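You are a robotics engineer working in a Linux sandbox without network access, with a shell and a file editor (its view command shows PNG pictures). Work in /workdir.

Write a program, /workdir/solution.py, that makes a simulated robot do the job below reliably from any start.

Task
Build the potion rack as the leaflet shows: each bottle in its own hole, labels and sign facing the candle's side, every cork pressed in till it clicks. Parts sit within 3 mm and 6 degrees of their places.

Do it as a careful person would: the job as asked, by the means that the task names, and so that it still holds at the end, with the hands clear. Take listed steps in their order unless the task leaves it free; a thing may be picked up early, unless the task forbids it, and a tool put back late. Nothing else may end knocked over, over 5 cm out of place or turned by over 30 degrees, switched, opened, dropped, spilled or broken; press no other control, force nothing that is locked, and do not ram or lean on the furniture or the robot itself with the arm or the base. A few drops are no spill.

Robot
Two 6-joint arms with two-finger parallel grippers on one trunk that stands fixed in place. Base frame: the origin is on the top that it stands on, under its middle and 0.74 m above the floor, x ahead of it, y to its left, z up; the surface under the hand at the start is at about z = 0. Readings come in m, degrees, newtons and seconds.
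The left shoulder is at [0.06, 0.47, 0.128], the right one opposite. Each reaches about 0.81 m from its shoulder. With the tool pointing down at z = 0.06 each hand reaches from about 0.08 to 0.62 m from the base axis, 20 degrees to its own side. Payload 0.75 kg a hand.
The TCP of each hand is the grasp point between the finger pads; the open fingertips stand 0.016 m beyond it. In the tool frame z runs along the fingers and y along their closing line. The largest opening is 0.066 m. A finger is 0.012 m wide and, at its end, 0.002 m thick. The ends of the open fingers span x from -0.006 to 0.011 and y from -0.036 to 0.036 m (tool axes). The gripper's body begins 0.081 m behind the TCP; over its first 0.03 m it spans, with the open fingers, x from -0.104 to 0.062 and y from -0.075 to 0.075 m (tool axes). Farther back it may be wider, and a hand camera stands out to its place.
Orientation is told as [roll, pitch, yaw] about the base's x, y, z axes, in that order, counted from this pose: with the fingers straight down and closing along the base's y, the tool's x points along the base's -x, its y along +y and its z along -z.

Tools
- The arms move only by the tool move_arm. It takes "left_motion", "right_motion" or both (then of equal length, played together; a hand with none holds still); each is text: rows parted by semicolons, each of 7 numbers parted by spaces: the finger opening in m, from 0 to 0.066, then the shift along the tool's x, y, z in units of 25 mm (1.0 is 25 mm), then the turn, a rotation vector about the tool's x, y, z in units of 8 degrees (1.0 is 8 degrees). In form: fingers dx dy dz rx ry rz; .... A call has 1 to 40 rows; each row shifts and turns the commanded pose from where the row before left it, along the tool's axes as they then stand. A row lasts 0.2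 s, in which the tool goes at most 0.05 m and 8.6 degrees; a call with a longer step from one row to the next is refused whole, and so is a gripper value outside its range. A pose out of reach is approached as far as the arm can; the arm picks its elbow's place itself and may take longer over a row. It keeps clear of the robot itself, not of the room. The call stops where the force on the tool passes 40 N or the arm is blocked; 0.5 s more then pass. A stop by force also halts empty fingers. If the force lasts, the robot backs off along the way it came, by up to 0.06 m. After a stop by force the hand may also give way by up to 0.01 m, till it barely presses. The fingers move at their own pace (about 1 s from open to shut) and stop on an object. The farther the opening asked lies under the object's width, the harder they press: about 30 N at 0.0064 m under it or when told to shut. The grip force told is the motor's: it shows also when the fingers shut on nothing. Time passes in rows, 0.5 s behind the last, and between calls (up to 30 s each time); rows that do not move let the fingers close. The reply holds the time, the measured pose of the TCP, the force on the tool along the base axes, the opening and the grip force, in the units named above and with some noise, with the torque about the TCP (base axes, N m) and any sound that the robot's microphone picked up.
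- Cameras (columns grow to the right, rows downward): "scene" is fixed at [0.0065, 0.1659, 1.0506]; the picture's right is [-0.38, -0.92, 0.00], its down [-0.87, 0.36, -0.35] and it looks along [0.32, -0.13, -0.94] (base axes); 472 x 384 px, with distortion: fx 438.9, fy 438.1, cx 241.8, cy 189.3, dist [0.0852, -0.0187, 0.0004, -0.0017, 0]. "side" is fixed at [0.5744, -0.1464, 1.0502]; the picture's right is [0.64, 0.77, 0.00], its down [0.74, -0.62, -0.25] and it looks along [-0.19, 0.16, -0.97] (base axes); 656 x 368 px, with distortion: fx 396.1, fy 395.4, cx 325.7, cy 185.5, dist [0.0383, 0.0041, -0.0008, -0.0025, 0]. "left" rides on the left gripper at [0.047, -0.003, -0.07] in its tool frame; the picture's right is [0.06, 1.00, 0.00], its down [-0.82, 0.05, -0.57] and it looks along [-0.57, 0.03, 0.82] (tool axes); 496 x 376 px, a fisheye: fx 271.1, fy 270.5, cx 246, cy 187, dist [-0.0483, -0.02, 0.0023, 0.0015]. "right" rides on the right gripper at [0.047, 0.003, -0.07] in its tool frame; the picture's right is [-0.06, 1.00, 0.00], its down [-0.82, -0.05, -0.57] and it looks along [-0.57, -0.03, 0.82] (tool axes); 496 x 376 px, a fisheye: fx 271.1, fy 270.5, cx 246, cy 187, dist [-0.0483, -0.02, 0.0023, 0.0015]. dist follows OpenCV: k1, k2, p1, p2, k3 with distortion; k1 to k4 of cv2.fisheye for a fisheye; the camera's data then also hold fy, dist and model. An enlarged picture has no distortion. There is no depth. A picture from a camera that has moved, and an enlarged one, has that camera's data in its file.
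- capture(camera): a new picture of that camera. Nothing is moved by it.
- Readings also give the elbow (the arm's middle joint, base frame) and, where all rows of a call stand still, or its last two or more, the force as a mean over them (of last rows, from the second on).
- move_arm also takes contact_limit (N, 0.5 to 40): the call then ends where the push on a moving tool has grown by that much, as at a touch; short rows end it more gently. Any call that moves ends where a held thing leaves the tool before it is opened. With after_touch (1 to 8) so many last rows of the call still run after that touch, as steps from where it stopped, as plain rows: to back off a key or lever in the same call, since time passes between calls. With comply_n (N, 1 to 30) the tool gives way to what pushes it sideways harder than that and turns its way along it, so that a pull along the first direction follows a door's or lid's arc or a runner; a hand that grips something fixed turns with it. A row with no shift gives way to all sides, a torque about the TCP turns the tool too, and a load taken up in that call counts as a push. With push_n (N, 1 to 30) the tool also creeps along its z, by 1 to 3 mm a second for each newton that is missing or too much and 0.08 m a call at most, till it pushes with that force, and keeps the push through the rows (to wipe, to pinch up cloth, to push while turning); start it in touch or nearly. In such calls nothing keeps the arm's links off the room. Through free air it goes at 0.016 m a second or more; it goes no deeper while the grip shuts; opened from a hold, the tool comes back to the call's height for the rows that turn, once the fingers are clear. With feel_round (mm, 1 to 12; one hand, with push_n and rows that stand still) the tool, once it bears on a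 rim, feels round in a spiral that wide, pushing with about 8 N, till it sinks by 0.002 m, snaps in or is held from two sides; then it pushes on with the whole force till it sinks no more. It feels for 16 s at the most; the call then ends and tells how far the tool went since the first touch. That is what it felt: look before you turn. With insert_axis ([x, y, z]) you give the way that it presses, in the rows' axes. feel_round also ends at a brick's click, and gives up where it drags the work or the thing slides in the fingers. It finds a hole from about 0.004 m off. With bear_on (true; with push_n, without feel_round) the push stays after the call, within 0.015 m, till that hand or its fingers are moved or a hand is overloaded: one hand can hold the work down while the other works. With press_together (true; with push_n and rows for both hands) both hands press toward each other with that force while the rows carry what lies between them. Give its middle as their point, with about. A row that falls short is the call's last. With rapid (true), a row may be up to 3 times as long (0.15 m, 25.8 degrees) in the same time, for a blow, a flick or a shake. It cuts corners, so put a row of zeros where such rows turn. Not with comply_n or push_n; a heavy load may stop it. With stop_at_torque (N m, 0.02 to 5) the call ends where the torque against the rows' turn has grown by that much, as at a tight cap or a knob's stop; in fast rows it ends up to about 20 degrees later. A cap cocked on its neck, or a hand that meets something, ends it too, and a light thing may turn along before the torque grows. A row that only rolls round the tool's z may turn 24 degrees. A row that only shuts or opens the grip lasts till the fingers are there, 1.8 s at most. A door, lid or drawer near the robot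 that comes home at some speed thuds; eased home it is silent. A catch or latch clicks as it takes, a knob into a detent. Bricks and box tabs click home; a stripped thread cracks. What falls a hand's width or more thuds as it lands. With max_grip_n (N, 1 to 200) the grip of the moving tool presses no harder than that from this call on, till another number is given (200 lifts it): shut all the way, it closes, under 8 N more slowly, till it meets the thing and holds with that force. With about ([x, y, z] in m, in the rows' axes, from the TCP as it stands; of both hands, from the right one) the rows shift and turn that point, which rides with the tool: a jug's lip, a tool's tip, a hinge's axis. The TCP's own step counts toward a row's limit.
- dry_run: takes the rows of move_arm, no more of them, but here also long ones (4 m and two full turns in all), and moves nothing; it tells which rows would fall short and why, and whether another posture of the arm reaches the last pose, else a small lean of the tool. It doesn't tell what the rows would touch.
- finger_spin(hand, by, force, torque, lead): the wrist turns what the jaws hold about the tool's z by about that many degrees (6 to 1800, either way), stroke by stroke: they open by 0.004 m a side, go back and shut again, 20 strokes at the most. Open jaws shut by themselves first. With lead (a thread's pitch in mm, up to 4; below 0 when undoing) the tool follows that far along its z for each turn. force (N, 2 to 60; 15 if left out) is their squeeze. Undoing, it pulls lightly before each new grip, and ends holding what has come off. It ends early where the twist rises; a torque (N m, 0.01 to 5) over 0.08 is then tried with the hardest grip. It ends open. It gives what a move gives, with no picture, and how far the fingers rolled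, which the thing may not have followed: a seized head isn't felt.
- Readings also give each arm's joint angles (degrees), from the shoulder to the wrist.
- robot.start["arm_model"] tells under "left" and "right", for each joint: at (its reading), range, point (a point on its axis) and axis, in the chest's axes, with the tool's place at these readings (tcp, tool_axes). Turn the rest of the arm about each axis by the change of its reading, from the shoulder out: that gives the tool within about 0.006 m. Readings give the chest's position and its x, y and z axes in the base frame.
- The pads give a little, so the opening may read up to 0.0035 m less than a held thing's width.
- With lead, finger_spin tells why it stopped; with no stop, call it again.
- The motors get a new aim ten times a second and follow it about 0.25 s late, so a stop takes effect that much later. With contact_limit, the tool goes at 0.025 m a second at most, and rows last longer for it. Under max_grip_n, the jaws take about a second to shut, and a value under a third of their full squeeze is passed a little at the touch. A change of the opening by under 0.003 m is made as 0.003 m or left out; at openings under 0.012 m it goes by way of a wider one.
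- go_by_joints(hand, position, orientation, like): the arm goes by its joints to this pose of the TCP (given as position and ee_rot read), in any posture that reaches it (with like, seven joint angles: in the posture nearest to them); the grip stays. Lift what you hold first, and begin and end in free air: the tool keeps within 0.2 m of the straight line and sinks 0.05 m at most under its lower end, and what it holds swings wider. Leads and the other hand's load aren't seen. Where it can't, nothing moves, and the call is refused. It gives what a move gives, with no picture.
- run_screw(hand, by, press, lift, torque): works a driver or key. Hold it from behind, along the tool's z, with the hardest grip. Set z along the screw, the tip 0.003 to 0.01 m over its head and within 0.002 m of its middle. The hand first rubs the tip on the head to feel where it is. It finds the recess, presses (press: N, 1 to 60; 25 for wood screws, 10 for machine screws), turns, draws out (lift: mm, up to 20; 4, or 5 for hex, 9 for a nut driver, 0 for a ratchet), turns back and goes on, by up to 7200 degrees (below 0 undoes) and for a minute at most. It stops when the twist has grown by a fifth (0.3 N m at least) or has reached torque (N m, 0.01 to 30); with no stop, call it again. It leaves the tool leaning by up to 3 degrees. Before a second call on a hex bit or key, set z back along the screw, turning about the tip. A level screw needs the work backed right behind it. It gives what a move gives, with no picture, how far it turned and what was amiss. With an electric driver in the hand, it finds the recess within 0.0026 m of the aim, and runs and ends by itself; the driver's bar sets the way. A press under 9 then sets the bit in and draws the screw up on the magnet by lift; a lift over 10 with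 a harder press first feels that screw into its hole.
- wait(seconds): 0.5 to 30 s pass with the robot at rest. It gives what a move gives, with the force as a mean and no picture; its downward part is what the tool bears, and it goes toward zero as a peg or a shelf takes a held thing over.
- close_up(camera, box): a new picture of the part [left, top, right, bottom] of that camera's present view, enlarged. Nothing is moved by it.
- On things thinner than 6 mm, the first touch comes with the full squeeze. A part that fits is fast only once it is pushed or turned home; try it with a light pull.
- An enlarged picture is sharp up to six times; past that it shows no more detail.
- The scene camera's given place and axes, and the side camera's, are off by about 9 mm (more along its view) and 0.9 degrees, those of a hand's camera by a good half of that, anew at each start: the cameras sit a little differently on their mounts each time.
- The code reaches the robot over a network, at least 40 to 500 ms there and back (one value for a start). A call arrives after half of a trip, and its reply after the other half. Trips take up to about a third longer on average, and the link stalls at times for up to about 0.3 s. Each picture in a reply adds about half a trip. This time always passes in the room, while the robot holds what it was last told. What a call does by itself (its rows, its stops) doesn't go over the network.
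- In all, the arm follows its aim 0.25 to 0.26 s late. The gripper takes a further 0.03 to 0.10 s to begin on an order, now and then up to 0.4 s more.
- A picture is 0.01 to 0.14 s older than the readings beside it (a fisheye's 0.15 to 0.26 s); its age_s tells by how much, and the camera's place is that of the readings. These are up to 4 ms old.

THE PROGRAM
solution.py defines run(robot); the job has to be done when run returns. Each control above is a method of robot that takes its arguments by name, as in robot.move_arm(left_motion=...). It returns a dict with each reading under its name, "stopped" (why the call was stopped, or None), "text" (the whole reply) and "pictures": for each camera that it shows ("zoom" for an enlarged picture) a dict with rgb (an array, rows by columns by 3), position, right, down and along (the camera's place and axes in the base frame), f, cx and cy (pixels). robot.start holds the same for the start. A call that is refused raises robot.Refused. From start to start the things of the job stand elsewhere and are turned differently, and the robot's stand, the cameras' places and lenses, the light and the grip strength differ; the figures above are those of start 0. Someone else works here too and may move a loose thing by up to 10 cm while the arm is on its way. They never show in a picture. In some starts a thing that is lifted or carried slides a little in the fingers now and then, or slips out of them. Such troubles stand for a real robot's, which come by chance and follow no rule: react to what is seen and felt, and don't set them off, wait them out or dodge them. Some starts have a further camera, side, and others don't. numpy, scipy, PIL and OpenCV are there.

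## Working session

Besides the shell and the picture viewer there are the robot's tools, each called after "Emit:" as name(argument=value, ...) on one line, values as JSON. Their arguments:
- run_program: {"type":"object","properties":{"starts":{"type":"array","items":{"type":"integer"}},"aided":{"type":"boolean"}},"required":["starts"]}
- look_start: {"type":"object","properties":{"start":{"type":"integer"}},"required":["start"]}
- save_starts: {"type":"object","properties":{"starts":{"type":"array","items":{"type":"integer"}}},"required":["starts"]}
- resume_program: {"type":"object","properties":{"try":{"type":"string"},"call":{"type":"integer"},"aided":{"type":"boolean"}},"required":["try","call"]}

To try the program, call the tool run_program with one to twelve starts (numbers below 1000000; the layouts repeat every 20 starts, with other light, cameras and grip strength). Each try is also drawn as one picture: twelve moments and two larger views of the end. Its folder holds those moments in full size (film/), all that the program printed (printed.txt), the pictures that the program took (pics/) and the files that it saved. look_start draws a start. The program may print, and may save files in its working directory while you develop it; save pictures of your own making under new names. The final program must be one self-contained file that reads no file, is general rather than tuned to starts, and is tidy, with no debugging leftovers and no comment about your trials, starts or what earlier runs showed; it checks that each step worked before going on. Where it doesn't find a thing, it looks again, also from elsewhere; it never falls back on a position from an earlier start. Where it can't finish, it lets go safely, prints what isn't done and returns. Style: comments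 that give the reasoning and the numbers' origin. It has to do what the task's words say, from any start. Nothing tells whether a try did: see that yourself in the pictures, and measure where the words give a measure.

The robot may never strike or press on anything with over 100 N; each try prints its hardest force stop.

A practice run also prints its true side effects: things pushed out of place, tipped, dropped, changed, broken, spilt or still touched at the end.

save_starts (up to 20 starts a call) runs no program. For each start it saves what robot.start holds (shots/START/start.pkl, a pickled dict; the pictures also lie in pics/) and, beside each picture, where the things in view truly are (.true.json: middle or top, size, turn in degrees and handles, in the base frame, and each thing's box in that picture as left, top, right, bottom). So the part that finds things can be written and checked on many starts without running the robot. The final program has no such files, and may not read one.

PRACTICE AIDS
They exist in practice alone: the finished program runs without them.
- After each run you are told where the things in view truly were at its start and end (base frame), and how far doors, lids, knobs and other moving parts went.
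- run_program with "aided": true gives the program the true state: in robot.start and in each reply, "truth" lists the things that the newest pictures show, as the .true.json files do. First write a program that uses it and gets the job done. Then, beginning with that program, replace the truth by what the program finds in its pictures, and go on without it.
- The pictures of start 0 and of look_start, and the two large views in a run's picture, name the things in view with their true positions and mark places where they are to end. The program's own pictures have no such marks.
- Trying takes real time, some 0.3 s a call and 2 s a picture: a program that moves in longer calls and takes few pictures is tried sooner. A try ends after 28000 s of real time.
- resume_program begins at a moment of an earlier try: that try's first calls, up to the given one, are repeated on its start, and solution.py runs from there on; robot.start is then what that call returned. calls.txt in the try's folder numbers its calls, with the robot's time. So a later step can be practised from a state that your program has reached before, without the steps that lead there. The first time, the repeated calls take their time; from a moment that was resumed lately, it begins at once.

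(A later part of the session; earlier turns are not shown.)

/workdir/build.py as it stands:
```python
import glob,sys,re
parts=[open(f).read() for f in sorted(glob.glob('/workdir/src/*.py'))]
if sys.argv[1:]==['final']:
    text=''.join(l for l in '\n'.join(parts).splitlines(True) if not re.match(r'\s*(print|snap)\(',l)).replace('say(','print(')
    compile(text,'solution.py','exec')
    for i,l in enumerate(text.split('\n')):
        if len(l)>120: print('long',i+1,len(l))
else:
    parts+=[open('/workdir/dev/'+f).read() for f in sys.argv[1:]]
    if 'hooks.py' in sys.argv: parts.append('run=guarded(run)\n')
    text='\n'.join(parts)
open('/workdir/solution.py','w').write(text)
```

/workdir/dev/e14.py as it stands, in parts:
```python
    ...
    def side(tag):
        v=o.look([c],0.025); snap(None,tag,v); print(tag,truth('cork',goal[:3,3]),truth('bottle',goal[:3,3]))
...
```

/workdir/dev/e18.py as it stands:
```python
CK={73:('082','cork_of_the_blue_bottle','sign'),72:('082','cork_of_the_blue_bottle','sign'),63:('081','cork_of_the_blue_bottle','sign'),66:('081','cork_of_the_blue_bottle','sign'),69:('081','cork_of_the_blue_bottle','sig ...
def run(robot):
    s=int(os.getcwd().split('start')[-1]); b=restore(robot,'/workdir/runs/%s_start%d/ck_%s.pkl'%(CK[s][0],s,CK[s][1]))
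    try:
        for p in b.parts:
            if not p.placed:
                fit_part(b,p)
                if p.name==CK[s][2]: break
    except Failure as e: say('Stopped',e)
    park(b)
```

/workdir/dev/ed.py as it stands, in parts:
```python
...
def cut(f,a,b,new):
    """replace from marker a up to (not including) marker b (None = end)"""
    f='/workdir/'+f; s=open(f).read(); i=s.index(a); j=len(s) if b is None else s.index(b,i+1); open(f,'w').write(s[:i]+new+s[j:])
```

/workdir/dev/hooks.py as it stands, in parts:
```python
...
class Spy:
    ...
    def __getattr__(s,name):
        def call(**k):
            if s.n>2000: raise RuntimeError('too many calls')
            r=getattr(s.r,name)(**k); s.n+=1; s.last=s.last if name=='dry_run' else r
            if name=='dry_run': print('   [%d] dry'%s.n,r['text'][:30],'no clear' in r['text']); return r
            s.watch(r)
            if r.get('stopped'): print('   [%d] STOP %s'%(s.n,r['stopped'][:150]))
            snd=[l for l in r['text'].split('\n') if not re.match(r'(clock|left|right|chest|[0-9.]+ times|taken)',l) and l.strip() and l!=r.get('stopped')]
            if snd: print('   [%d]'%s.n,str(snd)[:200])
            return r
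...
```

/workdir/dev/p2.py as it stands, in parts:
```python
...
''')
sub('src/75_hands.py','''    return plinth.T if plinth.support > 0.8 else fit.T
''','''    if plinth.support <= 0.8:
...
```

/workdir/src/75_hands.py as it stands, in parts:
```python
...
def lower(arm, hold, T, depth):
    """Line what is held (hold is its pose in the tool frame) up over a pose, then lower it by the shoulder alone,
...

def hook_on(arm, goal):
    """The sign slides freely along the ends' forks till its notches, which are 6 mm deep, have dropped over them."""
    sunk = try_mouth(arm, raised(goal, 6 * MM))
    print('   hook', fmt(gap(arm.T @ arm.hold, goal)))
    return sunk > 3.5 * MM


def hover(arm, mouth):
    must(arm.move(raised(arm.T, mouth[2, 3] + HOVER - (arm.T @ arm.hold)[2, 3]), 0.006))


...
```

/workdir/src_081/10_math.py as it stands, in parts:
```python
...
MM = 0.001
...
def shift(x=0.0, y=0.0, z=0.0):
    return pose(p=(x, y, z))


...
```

```bash
cd /workdir && for d in 083_start73 084_start72 085_start69 086_start64; do echo == $d; grep -v -E "hardest|stops so far|rack |plinth " runs/$d/log.txt | cut -c1-200; done
```

```text
== 083_start73
plan sign 6.54 [('right', [-90.0, 30.0], 1.5, 2.0, [353.0, -17.0, 113.0], 0)]
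   [771] TRUTH cork stopper [347.0, -87.0, 89.0] 22.0 0
   [771] TRUTH cork stopper [346.0, -41.0, 89.0] -15.0 0
   [771] TRUTH potion leaflet [616.0, -15.0, 133.0] -90.0 0
   pre sign 1.0 0.98 274 [-0.25  0.4   0.04 -0.22  0.8   1.02]
   at grasp [ 0.19 -0.35  0.39  1.6   0.79  1.27][ 0.12 -0.08  0.04 -0.3   0.17 -0.85]
   hold sign 1.0 0.99 [-0.11 -0.19  0.13  0.2   0.02 -0.55] 0.0028
plan sign 5.1 [('right', [-90.0, 30.0], 0.0, 2.1, [353.0, -17.0, 113.0], 0)]
   hold sign 0.94 0.91 [ 0.17  0.76  0.13 -1.02 -0.15  1.84] 0.0028
   host right end 0.97 [-0.46 -6.9  -0.1 ]
   host left end 0.95 [-0.19 -7.53  0.05]
      sink [0.2 0.2 2.5] [ 0.6  0.  -1.3] [ 0.4 -0.  -4.9] [-5.5 -5.5 -3. ]
   hold sign 0.96 0.9 [ 0.31  0.02  0.4  -1.67 -0.58  0.18] 0.0028
   in [-0.23  0.27  0.06  0.84 -1.11 -4.89]
      sink [-0.2 -0.3  0.8] [ 0.1 -0.3  0.6] [ 0.3 -0.3 -3.1] [ 0.7 -0.2 -5.9] [-3.  -2.4  0. ]
   hook [-0.29  0.18  0.    0.66 -0.16  0.06]
   down [ 0.13 -0.01  0.01 -0.12  0.96  1.76] [-4.4 -6.2 -1.5]
   down [ 0.01 -0.27  0.07  0.53  0.69 -0.03] [0.8 1.  2.1]
   CHECK sign 0.91 0.87 [ 0.01 -0.22 -0.13] [ 0.1  0.9 -1.2]
CHECKPOINT sign call 851
   [852] TRUTH potions sign [347.0, -15.0, 132.0] -90.0 0
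VERDICT BAD 856 6
rig 0.5/0/0 lef 1.1/0/0 she 1.4/0/0 gre 1.4/0/0 pur 1.4/0/0 red 1.4/0/0 blu 1.0/0/0 cor 1.5/0/0 cor 1.5/0/0 cor 1.5/0/0 cor 1.1/0/0 sig 0.0/0/0 can 233.8/0/0
== 084_start72
plan sign 3.58 [('right', [-90.0, 10.0], 0.3, 0.2, [300.0, -66.0, 113.0], 0)]
   [856] TRUTH cork stopper [296.0, -137.0, 89.0] 47.0 0
   [856] TRUTH cork stopper [297.0, -90.0, 89.0] 149.0 0
   [856] TRUTH potion leaflet [566.0, -65.0, 133.0] -90.0 0
   pre sign 0.74 0.74 93 [-0.11 -0.08  0.04 -0.04 -0.75  0.  ]
   at grasp [-0.28  0.05 -0.35 -0.54  0.01  0.18][-0.28  0.05 -0.35 -0.54  0.01  0.18]
   hold sign 0.49 0.48 [-0.02 -0.07  0.02 -0.07 -0.03 -0.24] 0.0027
plan sign 3.26 [('right', [-90.0, 10.0], 0.0, 0.3, [300.0, -66.0, 113.0], 0)]
   hold sign 0.84 0.82 [-0.04  0.25 -0.09 -0.16  0.32 -1.13] 0.0027
   host right end 0.98 [-0.01 -8.74 -0.03]
   host left end 0.93 [ 0.57 -9.19 -0.16]
      sink [-0.   0.   2.5] [-0.2 -0.5 -0.6] [0.  1.6 2.8]
      sink [-0.1  0.2  1.1] [-0.  -0.4 -2.6] [ 0.2 -0.2 -3.6] [0.  0.6 2.1]
      wriggle
      sink [-0.5 -1.8 -7.4] [-3.5 -3.3 -1.7]
   hold sign 0.84 0.83 [-0.01 -0.12 -0.01  0.5   0.22  0.04] 0.0027
   in [-1.15  0.56 -0.18 -0.21 -1.37 -7.62]
      sink [-0.  -0.4  0.8] [0.1 0.3 0.6] [-0.1  0.5 -3.2] [ 0.   0.7 -4.9] [-0.4 -2.2  0.6]
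   hook [-0.08  0.31 -0.05  0.01  0.66  1.08]
   down [ 0.01  0.21  0.04 -0.03 -2.87  1.38] [-2.7 -5.6 -0.4]
   down [ 0.11  0.11 -0.08 -0.34 -0.13  0.68] [-2.9 -5.6 -0.9]
   CHECK sign 0.79 0.75 [-0.15 -0.24 -0.01] [0.  1.  2.1]
  FAIL 940 the sign does not sit in its place
   [943] TRUTH potions sign [296.0, -66.0, 132.0] -90.0 0
   CHECK sign 1.0 0.95 [ 0.01 -0.28  0.06] [-0.5  0.3 -0.5]
CHECKPOINT sign call 950
VERDICT BAD 955 6
rig 0.5/0/0 lef 1.1/0/0 she 1.0/0/0 gre 1.4/0/0 pur 1.0/0/0 red 1.4/0/0 blu 1.0/0/0 cor 1.5/0/0 cor 1.1/0/0 cor 1.5/0/0 cor 1.1/0/0 sig 0.0/0/0 can 156.8/0/0
== 085_start69
plan sign 3.71 [('right', [-90.0, 10.0], 0.5, 0.3, [303.0, -62.0, 113.0], 0)]
   [805] TRUTH cork stopper [295.0, -88.0, 89.0] 111.0 0
   [805] TRUTH cork stopper [296.0, -134.0, 89.0] 89.0 0
   [805] TRUTH potion leaflet [566.0, -65.0, 133.0] -90.0 0
   pre sign 0.99 0.96 271 [ 0.29 -0.05  0.15  0.11  1.56  2.07]
   at grasp [-0.11  0.36  0.06 -1.81 -0.85 -2.48][ 0.52 -0.32  0.06  0.63  0.83  1.1 ]
   hold sign 1.0 0.98 [-0.24 -0.13  0.24  0.2  -0.04  1.33] 0.0029
plan sign 3.3 [('right', [-90.0, 10.0], 0.0, 0.3, [303.0, -62.0, 113.0], 0)]
   hold sign 0.96 0.93 [ 0.18  0.04  0.11 -3.2  -0.16  0.97] 0.0029
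   host right end 0.93 [-0.65  0.23  0.05]
   host left end 0.96 [-0.34 -0.13 -0.08]
      sink [-0.2  0.2  1.5] [-0.8 -0.7 -0.4] [-0.6 -0.1 -2.3] [-0.8 -0.7 -7. ] [-1.3 -0.4  1.4]
   hold sign 0.97 0.92 [ 0.05 -0.13  0.18  0.12 -0.22  0.07] 0.0029
   in [-0.99  0.22 -0.03 -0.44 -0.87 -7.77]
      sink [ 0.4 -0.1  0.8] [-0.1 -1.  -1.5] [-0.3 -1.3 -4.2] [-0.1 -1.4 -6.3] [-0.7 -1.   4.8]
   hook [-0.43  0.4  -0.16 -0.12 -1.37 -0.26]
   down [-0.02  0.2  -0.03 -0.94 -0.29 -0.56] [5.1 7.7 1.2]
   down [ 0.21 -0.31  0.18  0.39  0.41 -0.03] [4.2 6.7 1.9]
   CHECK sign 0.98 0.89 [-0.31 -0.09 -0.04] [-0.5 -0.6 -1.1]
CHECKPOINT sign call 896
   [897] TRUTH potions sign [296.0, -65.0, 132.0] -90.0 0
VERDICT BAD 901 4
rig 0.5/0/0 lef 0.5/0/0 she 0.0/0/0 gre 0.0/0/0 pur 0.0/0/0 red 1.0/0/0 blu 0.0/0/0 cor 0.5/0/0 cor 0.5/0/0 cor 1.1/0/0 cor 0.5/0/0 sig 0.0/0/0 can 175.6/0/0
== 086_start64
plan sign 4.63 [('right', [-90.0, 10.0], 1.2, 0.4, [348.0, -68.0, 113.0], 0)]
   [937] TRUTH cork stopper [348.0, -135.0, 89.0] 133.0 0
   [937] TRUTH cork stopper [348.0, -89.0, 89.0] 100.0 0
   [937] TRUTH potion leaflet [616.0, -65.0, 133.0] -90.0 0
   pre sign 0.99 0.98 258 [-0.12  0.07  0.03  0.15  0.82  0.81]
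   at grasp [-0.4   0.22 -0.08 -1.03 -0.97 -4.38][ 0.    0.19  0.12 -0.51  0.72 -1.09]
   hold sign 0.48 0.48 [-0.01 -0.15  0.05 -0.19  0.04  0.34] 0.0029
plan sign 3.41 [('right', [-90.0, 10.0], 0.0, 0.4, [348.0, -68.0, 113.0], 0)]
   hold sign 0.83 0.81 [-0.22  0.44 -0.14 -1.47  0.59 -2.23] 0.0029
   host right end 0.94 [-0.21  0.55 -0.  ]
   host left end 0.94 [-0.31  0.12 -0.07]
      sink [-0.2 -0.1  0.8] [-0.4  0.2  1.1] [-0.6  0.3  0.4] [-0.4  0.6 -2.9] [-0.4  1.5 -3.8] [-0.5  1.6 -7.9] [-1.7 -3.5 -0.7]
   hold sign 0.85 0.84 [-0.25  0.09 -0.05  0.37  0.5  -0.07] 0.0029
   in [-0.66  0.69  0.03 -0.65  1.87 -8.59]
      sink [-0.5 -1.7  0.8] [-0.5 -1.5  1.2] [-0.3 -0.6 -0.9] [-0.5 -0.1 -1.2] [-0.2  1.  -1.2] [-0.2  1.3 -1. ] [-1.3 -2.9  8.5]
      wriggle
      sink [-0.2  4.4 -1.2] [-0.1  4.4 -1.2] [ 0.5  2.3 12.2]
      wriggle
      sink [-0.2  3.3 -1.5] [-2.1 -4.1  9.8]
      wriggle
      sink [-0.   3.2 -1.4] [-1.7 -4.8  9.4]
      wriggle
      sink [ 0.5  4.9 -1.8] [ 2.8  4.7 16.2]
      wriggle
      sink [ 0.7  5.5 -2. ] [ 2.7  4.4 14.6]
   hook [ 0.55 -0.1   0.23  0.69  5.46  4.02]
   hold sign 0.81 0.79 [-0.06 -0.37 -0.01  0.18  0.31  4.57] 0.0029
   host right end 0.94 [0.07 0.5  0.04]
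   host left end 0.98 [-0.    0.26 -0.04]
      sink [-1.1 -1.4  0.7] [-0.4  0.2  1.6] [-1.   1.   0.4] [-0.7  0.7 -1. ] [-1.4  0.1 -6.6] [-4.5 -5.4 -2.5]
   hold sign 0.86 0.83 [ 0.03 -0.22  0.13 -1.02 -0.02  0.99] 0.0029
   in [-0.92  0.49  0.16 -1.27 -0.1  -7.6 ]
      sink [0.2 0.3 2.3] [-0.2  0.7  3.3] [-0.2  0.8 -0.7] [ 0.3  1.6 -0.5] [ 0.   1.5 -5.8] [-5.4 -6.9 -1.6]
   hook [-0.34  0.16  0.02  0.04  1.5   0.21]
   down [ 0.06  0.13  0.03 -1.03 -0.05  0.51] [5.7 6.6 0.9]
   down [ 0.14 -0.17 -0.03 -0.04 -0.11  0.61] [-0.4 -0.4 -3.5]
   CHECK sign 0.98 0.95 [-0.28 -0.05  0.23] [ 0.1 -0.2  0.6]
CHECKPOINT sign call 1133
   [1134] TRUTH potions sign [347.0, -64.0, 132.0] -90.0 0
VERDICT BAD 1138 8
rig 1.1/0/0 lef 1.1/0/0 she 1.0/0/0 gre 1.4/0/0 pur 1.4/0/0 red 1.4/0/0 blu 1.4/0/0 cor 1.5/0/0 cor 1.5/0/0 cor 1.5/0/0 cor 1.5/0/0 sig 1.0/0/0 can 181.1/0/0
```

```bash
cd /workdir/dev && python3 - <<'E'
from ed import *
cut('src/75_hands.py','def hook_on(','def hover(','''def hook_on(arm, goal):
    """The sign slides freely along the ends' forks till its notches, which are 6 mm deep, have dropped over them.
    Wriggling would only drag the ends about, so it is lifted off and tried a little to either side."""
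    mouths = (shift(0, y * MM, 6 * MM) @ goal for y in (0, -1, 1))
    return any(lower(arm, arm.hold, mouth, 4.5 * MM) > 3.5 * MM for mouth in mouths)


''')
E
cd ..; python3 build.py hooks.py e18.py
```

```text
(no output)
```

Emit:
resume_program(try="081_start64", call=936, aided=true)

```text
start 64: the program ran to its end; ended at 1637 s after 101 calls; force stops 0; side effects: none; picture: runs/087_start64/film.png
truly, at the start (base frame, m): rack end middle [0.46, 0.225, 0.069], turned -90.0 degrees; rack end middle [0.46, -0.355, 0.069], turned -90.0 degrees; holed shelf middle [0.237, -0.065, 0.018], turned -90.0 degrees; potion bottle middle [0.236, 0.254, 0.041], turned -106.0 degrees; potion bottle middle [0.295, -0.388, 0.041], turned -85.0 degrees; potion bottle middle [0.314, 0.29, 0.036], turned 29.0 degrees; potion bottle middle [0.231, -0.435, 0.015], turned -136.0 degrees; potions sign middle [0.47, -0.065, 0.027], turned -90.0 degrees; resin candle middle [0.339, -0.305, 0.038], turned 24.0 degrees; cork stopper middle [0.419, 0.298, 0.01], turned 130.0 degrees; cork stopper middle [0.398, -0.366, 0.018], turned 96.0 degrees; cork stopper middle [0.572, 0.226, 0.01], turned 41.0 degrees; cork stopper middle [0.334, -0.223, 0.018], turned -139.0 degrees; potion rack plinth middle [0.335, -0.065, 0.015], turned -90.0 degrees; potion project board middle [0.355, -0.065, 0.008], turned -90.0 degrees; potion leaflet middle [0.616, -0.065, 0.133], turned -90.0 degrees
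truly, at the end (base frame, m): rack end middle [0.347, 0.032, 0.074], turned -90.0 degrees; rack end middle [0.347, -0.162, 0.074], turned -90.0 degrees; holed shelf middle [0.348, -0.065, 0.041], turned -90.0 degrees; potion bottle middle [0.347, 0.003, 0.054], turned -90.0 degrees; potion bottle middle [0.348, -0.043, 0.054], turned -90.0 degrees; potion bottle middle [0.348, -0.089, 0.054], turned -90.0 degrees; potion bottle middle [0.348, -0.135, 0.054], turned -89.0 degrees; potions sign middle [0.347, -0.065, 0.132], turned -90.0 degrees; resin candle middle [0.339, -0.305, 0.038], turned 24.0 degrees; cork stopper middle [0.347, 0.003, 0.089], turned 47.0 degrees; cork stopper middle [0.348, -0.135, 0.089], turned 133.0 degrees; cork stopper middle [0.348, -0.043, 0.089], turned 60.0 degrees; cork stopper middle [0.348, -0.089, 0.089], turned 100.0 degrees; purple t-shirt middle [0.333, 0.429, 0.032], its own corners (two of the hem, then the upper outer ends) [[0.254, 0.425, 0.001], [0.326, 0.433, 0.001], [0.382, 0.331, 0.001], [0.278, 0.506, 0.001]], the middle of its top edge [0.417, 0.407, 0.005], 20% lying open; cotton napkin middle [0.354, -0.538, 0.023], its own corners [[0.36, -0.548, 0.001], [0.314, -0.635, 0.001], [0.379, -0.564, 0.001], [0.401, -0.416, 0.001]], 21% lying open; potion rack plinth middle [0.335, -0.065, 0.015], turned -90.0 degrees
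VERDICT BAD 1037 5
```

Emit:
resume_program(try="081_start63", call=888, aided=true)

```text
start 63: the program ran to its end; ended at 1402 s after 77 calls; force stops 0; side effects: none; picture: runs/088_start63/film.png
truly, at the start (base frame, m): rack end middle [0.46, 0.275, 0.069], turned -90.0 degrees; rack end middle [0.46, -0.305, 0.069], turned -90.0 degrees; holed shelf middle [0.237, -0.015, 0.018], turned -90.0 degrees; potion bottle middle [0.591, 0.251, 0.033], turned 141.0 degrees; potion bottle middle [0.316, -0.231, 0.041], turned -61.0 degrees; potion bottle middle [0.58, 0.322, 0.033], turned 30.0 degrees; potion bottle middle [0.512, -0.405, 0.033], turned -102.0 degrees; potions sign middle [0.47, -0.015, 0.027], turned -90.0 degrees; resin candle middle [0.469, -0.185, 0.038], turned 45.0 degrees; cork stopper middle [0.421, 0.191, 0.018], turned -19.0 degrees; cork stopper middle [0.394, -0.287, 0.018], turned -171.0 degrees; cork stopper middle [0.105, 0.049, 0.01], turned -32.0 degrees; cork stopper middle [0.421, -0.083, 0.018], turned -57.0 degrees; potion rack plinth middle [0.335, -0.015, 0.015], turned -90.0 degrees; potion project board middle [0.355, -0.015, 0.008], turned -90.0 degrees; potion leaflet middle [0.616, -0.015, 0.133], turned -90.0 degrees
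truly, at the end (base frame, m): rack end middle [0.346, 0.082, 0.074], turned -90.0 degrees; rack end middle [0.347, -0.112, 0.074], turned -90.0 degrees; holed shelf middle [0.346, -0.014, 0.041], turned -90.0 degrees; potion bottle middle [0.345, 0.055, 0.054], turned -90.0 degrees; potion bottle middle [0.345, 0.009, 0.054], turned -90.0 degrees; potion bottle middle [0.346, -0.037, 0.054], turned -90.0 degrees; potion bottle middle [0.346, -0.083, 0.054], turned -90.0 degrees; potions sign middle [0.346, -0.015, 0.132], turned -90.0 degrees; resin candle middle [0.469, -0.185, 0.038], turned 45.0 degrees; cork stopper middle [0.345, 0.055, 0.089], turned 8.0 degrees; cork stopper middle [0.346, -0.083, 0.089], turned 70.0 degrees; cork stopper middle [0.345, 0.009, 0.089], turned 44.0 degrees; cork stopper middle [0.346, -0.037, 0.089], turned -104.0 degrees; purple t-shirt middle [0.333, 0.479, 0.032], its own corners (two of the hem, then the upper outer ends) [[0.254, 0.475, 0.001], [0.326, 0.483, 0.001], [0.382, 0.381, 0.001], [0.278, 0.556, 0.001]], the middle of its top edge [0.417, 0.457, 0.005], 20% lying open; cotton napkin middle [0.354, -0.488, 0.023], its own corners [[0.36, -0.498, 0.001], [0.314, -0.585, 0.001], [0.379, -0.514, 0.001], [0.401, -0.366, 0.001]], 21% lying open; potion rack plinth middle [0.334, -0.015, 0.015], turned -90.0 degrees
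VERDICT BAD 965 4
```

Emit:
resume_program(try="081_start66", call=855, aided=true)

```text
start 66: the program ran to its end; ended at 1558 s after 84 calls; force stops 0; side effects: none; picture: runs/089_start66/film.png
truly, at the start (base frame, m): rack end middle [0.46, 0.275, 0.069], turned -90.0 degrees; rack end middle [0.46, -0.305, 0.069], turned -90.0 degrees; holed shelf middle [0.237, -0.015, 0.018], turned -90.0 degrees; potion bottle middle [0.144, 0.225, 0.015], turned 76.0 degrees; potion bottle middle [0.587, -0.27, 0.033], turned 95.0 degrees; potion bottle middle [0.495, 0.233, 0.041], turned -138.0 degrees; potion bottle middle [0.258, -0.31, 0.041], turned 91.0 degrees; potions sign middle [0.47, -0.015, 0.027], turned -90.0 degrees; resin candle middle [0.553, -0.368, 0.03], turned 77.0 degrees; cork stopper middle [0.352, 0.24, 0.018], turned 25.0 degrees; cork stopper middle [0.423, -0.163, 0.018], turned -66.0 degrees; cork stopper middle [0.402, 0.234, 0.018], turned 116.0 degrees; cork stopper middle [0.268, -0.148, 0.018], turned 73.0 degrees; potion rack plinth middle [0.335, -0.015, 0.015], turned -90.0 degrees; potion project board middle [0.355, -0.015, 0.008], turned -90.0 degrees; potion leaflet middle [0.616, -0.015, 0.133], turned -90.0 degrees
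truly, at the end (base frame, m): rack end middle [0.347, 0.083, 0.074], turned -90.0 degrees; rack end middle [0.347, -0.111, 0.074], turned -90.0 degrees; holed shelf middle [0.347, -0.014, 0.041], turned -90.0 degrees; potion bottle middle [0.347, 0.056, 0.054], turned -90.0 degrees; potion bottle middle [0.347, 0.009, 0.054], turned -90.0 degrees; potion bottle middle [0.346, -0.037, 0.054], turned -90.0 degrees; potion bottle middle [0.348, -0.082, 0.054], turned -89.0 degrees; potions sign middle [0.347, -0.014, 0.132], turned -90.0 degrees; resin candle middle [0.553, -0.368, 0.03], turned 77.0 degrees; cork stopper middle [0.347, 0.056, 0.089], turned 33.0 degrees; cork stopper middle [0.348, -0.082, 0.089], turned -48.0 degrees; cork stopper middle [0.347, 0.009, 0.089], turned 42.0 degrees; cork stopper middle [0.346, -0.037, 0.089], turned 74.0 degrees; purple t-shirt middle [0.333, 0.479, 0.032], its own corners (two of the hem, then the upper outer ends) [[0.254, 0.475, 0.001], [0.326, 0.483, 0.001], [0.382, 0.381, 0.001], [0.278, 0.556, 0.001]], the middle of its top edge [0.417, 0.457, 0.005], 20% lying open; cotton napkin middle [0.354, -0.488, 0.023], its own corners [[0.36, -0.498, 0.001], [0.314, -0.584, 0.001], [0.379, -0.514, 0.001], [0.401, -0.366, 0.001]], 21% lying open; potion rack plinth middle [0.335, -0.015, 0.015], turned -90.0 degrees
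VERDICT BAD 939 4
```

```bash
cd /workdir && for d in 087_start64 088_start63 089_start66; do echo == $d; grep -v -E "hardest|stops so far|rack |plinth |TRUTH" runs/$d/log.txt | cut -c1-200 | tail -n +5; done; echo; awk '/CHECKPOINT cork_of_the_red/{f=1} f' runs/082_start75/log.txt | grep -v -E "hardest|stops so far|rack |plinth |tone" | cut -c1-200 | head -70
```

```text
== 087_start64
plan sign 3.39 [('right', [-90.0, 10.0], 0.0, 0.4, [348.0, -68.0, 113.0], 0)]
   hold sign 0.83 0.82 [-0.12  0.6   0.12 -1.35  0.26 -2.35] 0.0029
   host right end 0.95 [0.26 0.13 0.05]
   host left end 0.94 [ 0.16 -0.04 -0.12]
      sink [-0.3  0.1  2.4] [-0.6 -0.2 -0. ] [-0.7 -0.3 -3.4] [-0.9 -0.6 -7.5] [-0.3 -2.1  1.2]
   hold sign 0.85 0.82 [-0.27 -0.04 -0.03  0.39  0.56 -0.42] 0.0029
   in [-0.97  0.27  0.35 -1.04 -0.15 -8.27]
      sink [0.3 0.1 2.9] [-0.5 -0.5 -1.6] [ 0.1 -0.4 -4. ] [ 0.3  0.6 -5.8] [-1.5 -1.8  1.4]
   down [0.1  0.05 0.18 0.36 0.18 0.42] [5.7 7.4 2.9]
   down [0.1  0.05 0.18 0.36 0.18 0.42] [5.7 7.4 2.9]
   CHECK sign 0.96 0.93 [-0.14 -0.18  0.03] [ 0.6 -0.4  3. ]
  FAIL 1022 the sign does not sit in its place
   CHECK sign 0.99 0.96 [ 0.06 -0.27  0.22] [-0.1  0.3 -0.4]
CHECKPOINT sign call 1032
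VERDICT BAD 1037 5
rig 0.5/0/0 lef 0.5/0/0 she 1.0/0/0 gre 1.0/0/0 pur 1.4/0/0 red 1.4/0/0 blu 1.4/0/1 cor 1.1/0/0 cor 1.5/0/0 cor 1.5/0/0 cor 1.5/0/0 sig 0.0/0/0 can 181.1/0/0
== 088_start63
plan sign 5.06 [('right', [-90.0, 30.0], 0.0, 2.1, [354.0, -16.0, 113.0], 0)]
   hold sign 0.89 0.85 [ 0.18  0.45  0.47  1.03 -0.41  1.19] 0.0027
   host right end 0.96 [ 0.07  6.68 -0.16]
   host left end 0.97 [ 0.38  7.16 -0.23]
      sink [-0.1  0.1  3.1] [ 0.3  0.5 -1.1] [ 0.1  0.4 -3.1] [ 0.3  0.9 -5.9] [-3.8 -4.9 -1.1]
   hold sign 0.92 0.87 [-0.11 -0.45  0.59  0.02 -0.53  0.01] 0.0027
   in [-0.9  -0.28  0.22  0.28  1.3  -6.08]
      sink [-0.   0.3  3.2] [0.3 0.  0.3] [ 0.5 -0.4 -2.3] [ 0.6 -0.7 -5.8] [-2.8 -2.7  2.3]
   down [ 0.01  0.15 -0.38  1.08 -0.69  0.03] [5.1 6.5 0.4]
   down [ 0.03 -0.22  0.02 -0.19 -0.38 -0.08] [ 3.9  3.5 -1.5]
   CHECK sign 0.96 0.92 [ 0.54  0.08 -0.02] [-0.4  0.8 -0.1]
CHECKPOINT sign call 960
VERDICT BAD 965 4
rig 1.1/0/0 lef 0.5/0/0 she 1.0/0/0 gre 1.4/0/0 pur 1.4/0/0 red 1.0/0/0 blu 1.0/0/0 cor 1.5/0/0 cor 1.5/0/0 cor 1.1/0/0 cor 1.1/0/0 sig 0.0/0/0 can 196.4/0/0
== 089_start66
plan sign 4.17 [('right', [-90.0, 20.0], 0.0, 1.2, [346.0, -16.0, 113.0], 0)]
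   hold sign 0.97 0.94 [-0.02  0.07  0.02 -0.49  0.02 -0.79] 0.0027
   host right end 0.95 [-0.01 -0.05 -0.04]
   host left end 0.96 [-0.29  0.1   0.35]
      sink [-0.1  0.1  2.6] [-0.7 -0.9 -3.1] [ 0.  -0.5 -4.5] [-2.6 -3.3 -0.3]
   hold sign 0.98 0.94 [-0.22 -0.26  0.1  -0.02 -0.02 -0.15] 0.0027
   in [-0.41  0.19 -0.27  0.43 -0.73 -5.96]
      sink [-0.2  0.1  2.5] [-0.2  1.   1. ] [ 0.5  0.7 -2.4] [ 0.6  1.1 -5.2] [-4.5 -6.4 -1.9]
   down [ 0.16 -0.2  -0.15 -0.01  0.49  0.81] [5.1 6.4 3.3]
   down [ 0.16 -0.2  -0.15 -0.01  0.49  0.81] [5.1 6.4 3.3]
   CHECK sign 0.99 0.94 [-0.11 -0.13  0.  ] [0.2 0.8 0.3]
CHECKPOINT sign call 934
VERDICT BAD 939 4
rig 1.1/0/0 lef 1.1/0/0 she 1.0/0/0 gre 2.0/0/0 pur 1.0/0/0 red 1.4/0/0 blu 2.2/0/1 cor 2.1/0/0 cor 1.1/0/0 cor 1.5/0/0 cor 2.3/0/0 sig 1.0/0/0 can 381.9/0/0

CHECKPOINT cork_of_the_red_bottle call 838
plan cork of the blue bottle 3.35 [('right', [-0.0, 10.0], 0.1, 0.2, [343.0, -82.0, 79.0], 0)]
   [839] TRUTH cork stopper [346.0, -38.0, 89.0] 98.0 0
   [839] ['head pan, tilt: [-5.7, 65.6]']
   [840] ['head pan, tilt: [-5.7, 65.6]']
   pre cork of the blue bottle 0.6 0.54 65 [ 1.47 -0.13  0.05 -0.11 -0.12  2.31]
   [842] ['head pan, tilt: [-5.7, 65.6]']
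   [843] ['head pan, tilt: [-5.7, 65.6]']
   at grasp [ 0.05 -0.19 -0.1  -0.67  0.58  2.04]   [844] ['head pan, tilt: [-5.7, 65.6]']
   [845] ['head pan, tilt: [-5.7, 65.6]']
[-0.1   0.3  -0.38 -0.87 -0.46 -0.83]
   [846] ['head pan, tilt: [-5.7, 65.6]']
   [847] ['head pan, tilt: [-5.7, 65.6]']
   [848] ['head pan, tilt: [-5.7, 65.6]']
   hold cork of the blue bottle 0.94 0.85 [  0.01 -14.45   0.01  -2.36   0.31  -1.48] 0.0172
plan cork of the blue bottle 4.34 [('right', [0.0, 24.0], 0.0, 1.3, [343.0, -82.0, 79.0], 0)]
   [850] ['head pan, tilt: [-5.7, 65.6]']
   [851] ['head pan, tilt: [-5.7, 65.6]']
   [852] ['head pan, tilt: [-5.7, 65.6]']
   [854] ['head pan, tilt: [-5.7, 65.6]']
   hold cork of the blue bottle 0.93 0.87 [ 0.02 -0.04  0.01  0.51  0.48 -0.8 ] 0.0172
   host blue bottle 1.0 [ 0.03  0.04 -0.01]
   [856] ['head pan, tilt: [-5.7, 65.6]']
   [857] ['head pan, tilt: [-5.7, 65.6]']
   [858] ['head pan, tilt: [-5.7, 65.6]']
   [859] ['head pan, tilt: [-5.7, 65.6]']
   [860] ['head pan, tilt: [-5.7, 65.6]']
   [861] ['head pan, tilt: [-5.7, 65.6]']
      sink [1.  0.4 3.9] [ 3.2 -0.2 17.2]
   [862] ['head pan, tilt: [-5.7, 65.6]']
   [863] ['head pan, tilt: [-5.7, 65.6]']
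   [864] ['head pan, tilt: [-5.7, 65.6]']
   [865] ['head pan, tilt: [-5.7, 65.6]']
   [866] ['head pan, tilt: [-5.7, 65.6]']
   [867] ['head pan, tilt: [-5.7, 65.6]']
   [868] ['head pan, tilt: [-5.7, 65.6]']
   [869] ['head pan, tilt: [-5.7, 65.6]']
   [870] ['head pan, tilt: [-5.7, 65.6]']
   [871] ['head pan, tilt: [-5.7, 65.6]']
   [872] ['head pan, tilt: [-5.7, 65.6]']
   [873] ['head pan, tilt: [-5.7, 65.6]']
   [874] ['head pan, tilt: [-5.7, 65.6]']
   [875] ['head pan, tilt: [-5.7, 65.6]']
   [876] ['head pan, tilt: [-5.7, 65.6]']
   [877] ['head pan, tilt: [-5.7, 65.6]']
   [878] ['head pan, tilt: [-5.7, 65.6]']
   [879] ['head pan, tilt: [-5.7, 65.6]']
   [880] ['head pan, tilt: [-5.7, 65.6]']
      sink [0.5 0.  3.5]    [881] ['head pan, tilt: [-5.7, 65.6]']
[0.4 0.  3.3] [-2.6 -5.7  9.8]
   [882] ['head pan, tilt: [-5.7, 65.6]']
   [883] ['head pan, tilt: [-5.7, 65.6]']
   [884] ['head pan, tilt: [-5.7, 65.6]']
   [885] ['head pan, tilt: [-5.7, 65.6]']
   [886] ['head pan, tilt: [-5.7, 65.6]']
   [887] ['head pan, tilt: [-5.7, 65.6]']
   [888] ['head pan, tilt: [-5.7, 65.6]']
   [889] ['head pan, tilt: [-5.7, 65.6]']
   [890] ['head pan, tilt: [-5.7, 65.6]']
   [891] ['head pan, tilt: [-5.7, 65.6]']
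   [892] ['head pan, tilt: [-5.7, 65.6]']
   [893] ['head pan, tilt: [-5.7, 65.6]']
   [894] ['head pan, tilt: [-5.7, 65.6]']
      sink [0.3 0.6 4. ] [ 1.5  0.4 12.9]
   [895] ['head pan, tilt: [-5.7, 65.6]']
   [896] ['head pan, tilt: [-5.7, 65.6]']
   [898] ['head pan, tilt: [-5.7, 65.6]']
   [900] ['head pan, tilt: [-5.7, 65.6]']
   [901] ['head pan, tilt: [-5.7, 65.6]']
   [903] ['head pan, tilt: [-5.7, 65.6]']
```

```bash
cd /workdir && awk '/CHECKPOINT cork_of_the_red/{f=1} f' runs/082_start75/log.txt | sed -E "s/ *\[[0-9]+\] \['head pan[^]]*\]'\]//" | grep -v -E "^$|hardest|stops so far|rack |plinth |tone" | cut -c1-200 | sed -n 3,60p; ls runs/082_start75/ov | awk -F_ '$1>838 && $1<1000' | tr '\n' ' '
```

```text
   [839] TRUTH cork stopper [346.0, -38.0, 89.0] 98.0 0
   pre cork of the blue bottle 0.6 0.54 65 [ 1.47 -0.13  0.05 -0.11 -0.12  2.31]
   at grasp [ 0.05 -0.19 -0.1  -0.67  0.58  2.04]
[-0.1   0.3  -0.38 -0.87 -0.46 -0.83]
   hold cork of the blue bottle 0.94 0.85 [  0.01 -14.45   0.01  -2.36   0.31  -1.48] 0.0172
plan cork of the blue bottle 4.34 [('right', [0.0, 24.0], 0.0, 1.3, [343.0, -82.0, 79.0], 0)]
   hold cork of the blue bottle 0.93 0.87 [ 0.02 -0.04  0.01  0.51  0.48 -0.8 ] 0.0172
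   host blue bottle 1.0 [ 0.03  0.04 -0.01]
      sink [1.  0.4 3.9] [ 3.2 -0.2 17.2]
      sink [0.5 0.  3.5]
[0.4 0.  3.3] [-2.6 -5.7  9.8]
      sink [0.3 0.6 4. ] [ 1.5  0.4 12.9]
   hold cork of the blue bottle 0.51 0.46 [0.03 0.66 0.01 1.1  0.42 0.49] 0.0172
   host blue bottle 0.8 [-0.63  1.56  0.1 ]
      sink [0.2 0.6 3.9]
[0.3 0.8 4.2] [-0.7 -0.4  6.5]
      sink [ 0.3 -0.3  2.6]
[ 0.1 -0.3  2.5]
[-0.2 -0.2  2.4] [-0.9 -3.5  9.2]
      sink [0.5 0.2 2.2]
[ 0.8 -0.3  1.8]
[ 0.9 -1.1  0.2]
[ 1.1 -1.7 -0.8] [-0.7 -1.9  9. ]
  FAIL 944 the cork of the blue bottle does not go in
plan cork of the blue bottle 4.86 [('right', [-0.0, 24.0], 0.0, 0.5, [262.0, -193.0, 8.0], 0), ('right', [-0.0, 0.0], 0.0, 0.2, [343.0, -82.0, 79.0], 0)]
   hold cork of the blue bottle 0.46 0.37 [-0.01 29.4  -0.    8.65  0.02  3.56] 0.0172
   [951] TRUTH cork stopper [267.0, -194.0, 24.0] 172.0 40
   [953] TRUTH cork stopper [267.0, -196.0, 20.0] 171.0 40
      sink [0.9 1.  3.6]
[0.4 0.4 2.3]
[ 1.4 -0.2  1.3] [-3.9 -5.1  9.5]
   [956] TRUTH cork stopper [271.0, -203.0, 18.0] -151.0 90
   pre cork of the blue bottle 0.39 0.35 62 [-0.   -0.01  0.    5.52 -6.96 -0.18]
  FAIL 959 the cork of the blue bottle is not where it was
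tile right [ 272. -193.   26.] 22 612
   inspect cork tan 0.7 1.0 [ 267.6 -201.7   17.1] 90
plan cork of the blue bottle 10.97 [('right', [-0.0, 38.0], 3.6, 4.4, [343.0, -82.0, 79.0], 0)]
   flip 27 -17
   pre cork of the blue bottle 0.96 0.86 135 [ 0.5   0.29 -0.   -0.99  0.96 -0.33]
   at grasp [-0.26 -0.32 -0.27 -0.47 -0.23  1.12][-0.26 -0.32 -0.27 -0.47 -0.23  1.12]
   hold cork of the blue bottle 0.95 0.94 [-0.01 -0.3  -0.    0.12 -0.03  0.62] 0.0172
plan cork of the blue bottle 7.76 [('right', [0.0, 39.0], 0.0, 4.8, [343.0, -82.0, 79.0], 0)]
   hold cork of the blue bottle 0.98 0.94 [-0.02 -0.1  -0.01 -1.35 -0.16  2.26] 0.0172
   host blue bottle 1.0 [ 0.32  1.25 -0.03]
      sink [ 0.1 -0.2  2.3]
[-0.4 -0.6 -2.6]
[-0.5 -0.5 -8.8] [-2.  -7.   0.5]
   hold cork of the blue bottle 1.0 0.98 [-0.01 -0.13 -0.    0.1  -0.05 -0.25] 0.0172
   in [-0.76  1.19  0.39 -0.74 -0.36 -8.58]
   down [-0.51  0.58  0.22 -0.36  0.07 -0.67] [2.9 7.4 3.3]
   down [-0.51  0.58  0.22 -0.36  0.07 -0.67] [2.9 7.4 3.3]
   CHECK cork of the blue bottle 1.0 0.94 [ 0.4   0.26 -0.03] [-0.3  1.4  0.9]
press right 0.51 0
   CHECK cork of the blue bottle 0.96 0.9 [-2.58 -1.15 -0.14] [-0.4  1.5 -0.1]
      sink [0.  0.5 2.7]
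[0.  0.6 1.2]
[0.6 1.2 1.1]
[0.8 1.5 0.9]
841_pre_cork_of_the_blue_bottle.jpg 849_hold_cork_of_the_blue_bottle.jpg 855_hold_cork_of_the_blue_bottle.jpg 855_host_blue_bottle.jpg 855_rack.jpg 899_rack.jpg 902_rack.jpg 906_hold_cork_of_the_blue_bottle.jpg 908_host_blue_bottle.jpg 950_hold_cork_of_the_blue_bottle.jpg 959_pre_cork_of_the_blue_bottle.jpg 964_tile.jpg 967_inspect_cork.jpg 971_pre_cork_of_the_blue_bottle.jpg 977_hold_cork_of_the_blue_bottle.jpg 983_hold_cork_of_the_blue_bottle.jpg 983_host_blue_bottle.jpg 983_rack.jpg 997_hold_cork_of_the_blue_bottle.jpg 
```

```bash
cd /workdir && sed -i "s/(clock|left|right|chest|\[0-9.\]+ times|taken)/(clock|left|right|chest|head pan|[0-9.]+ times|taken)/" dev/hooks.py && grep -c "head pan" dev/hooks.py && python3 build.py hooks.py
```

```text
1
```

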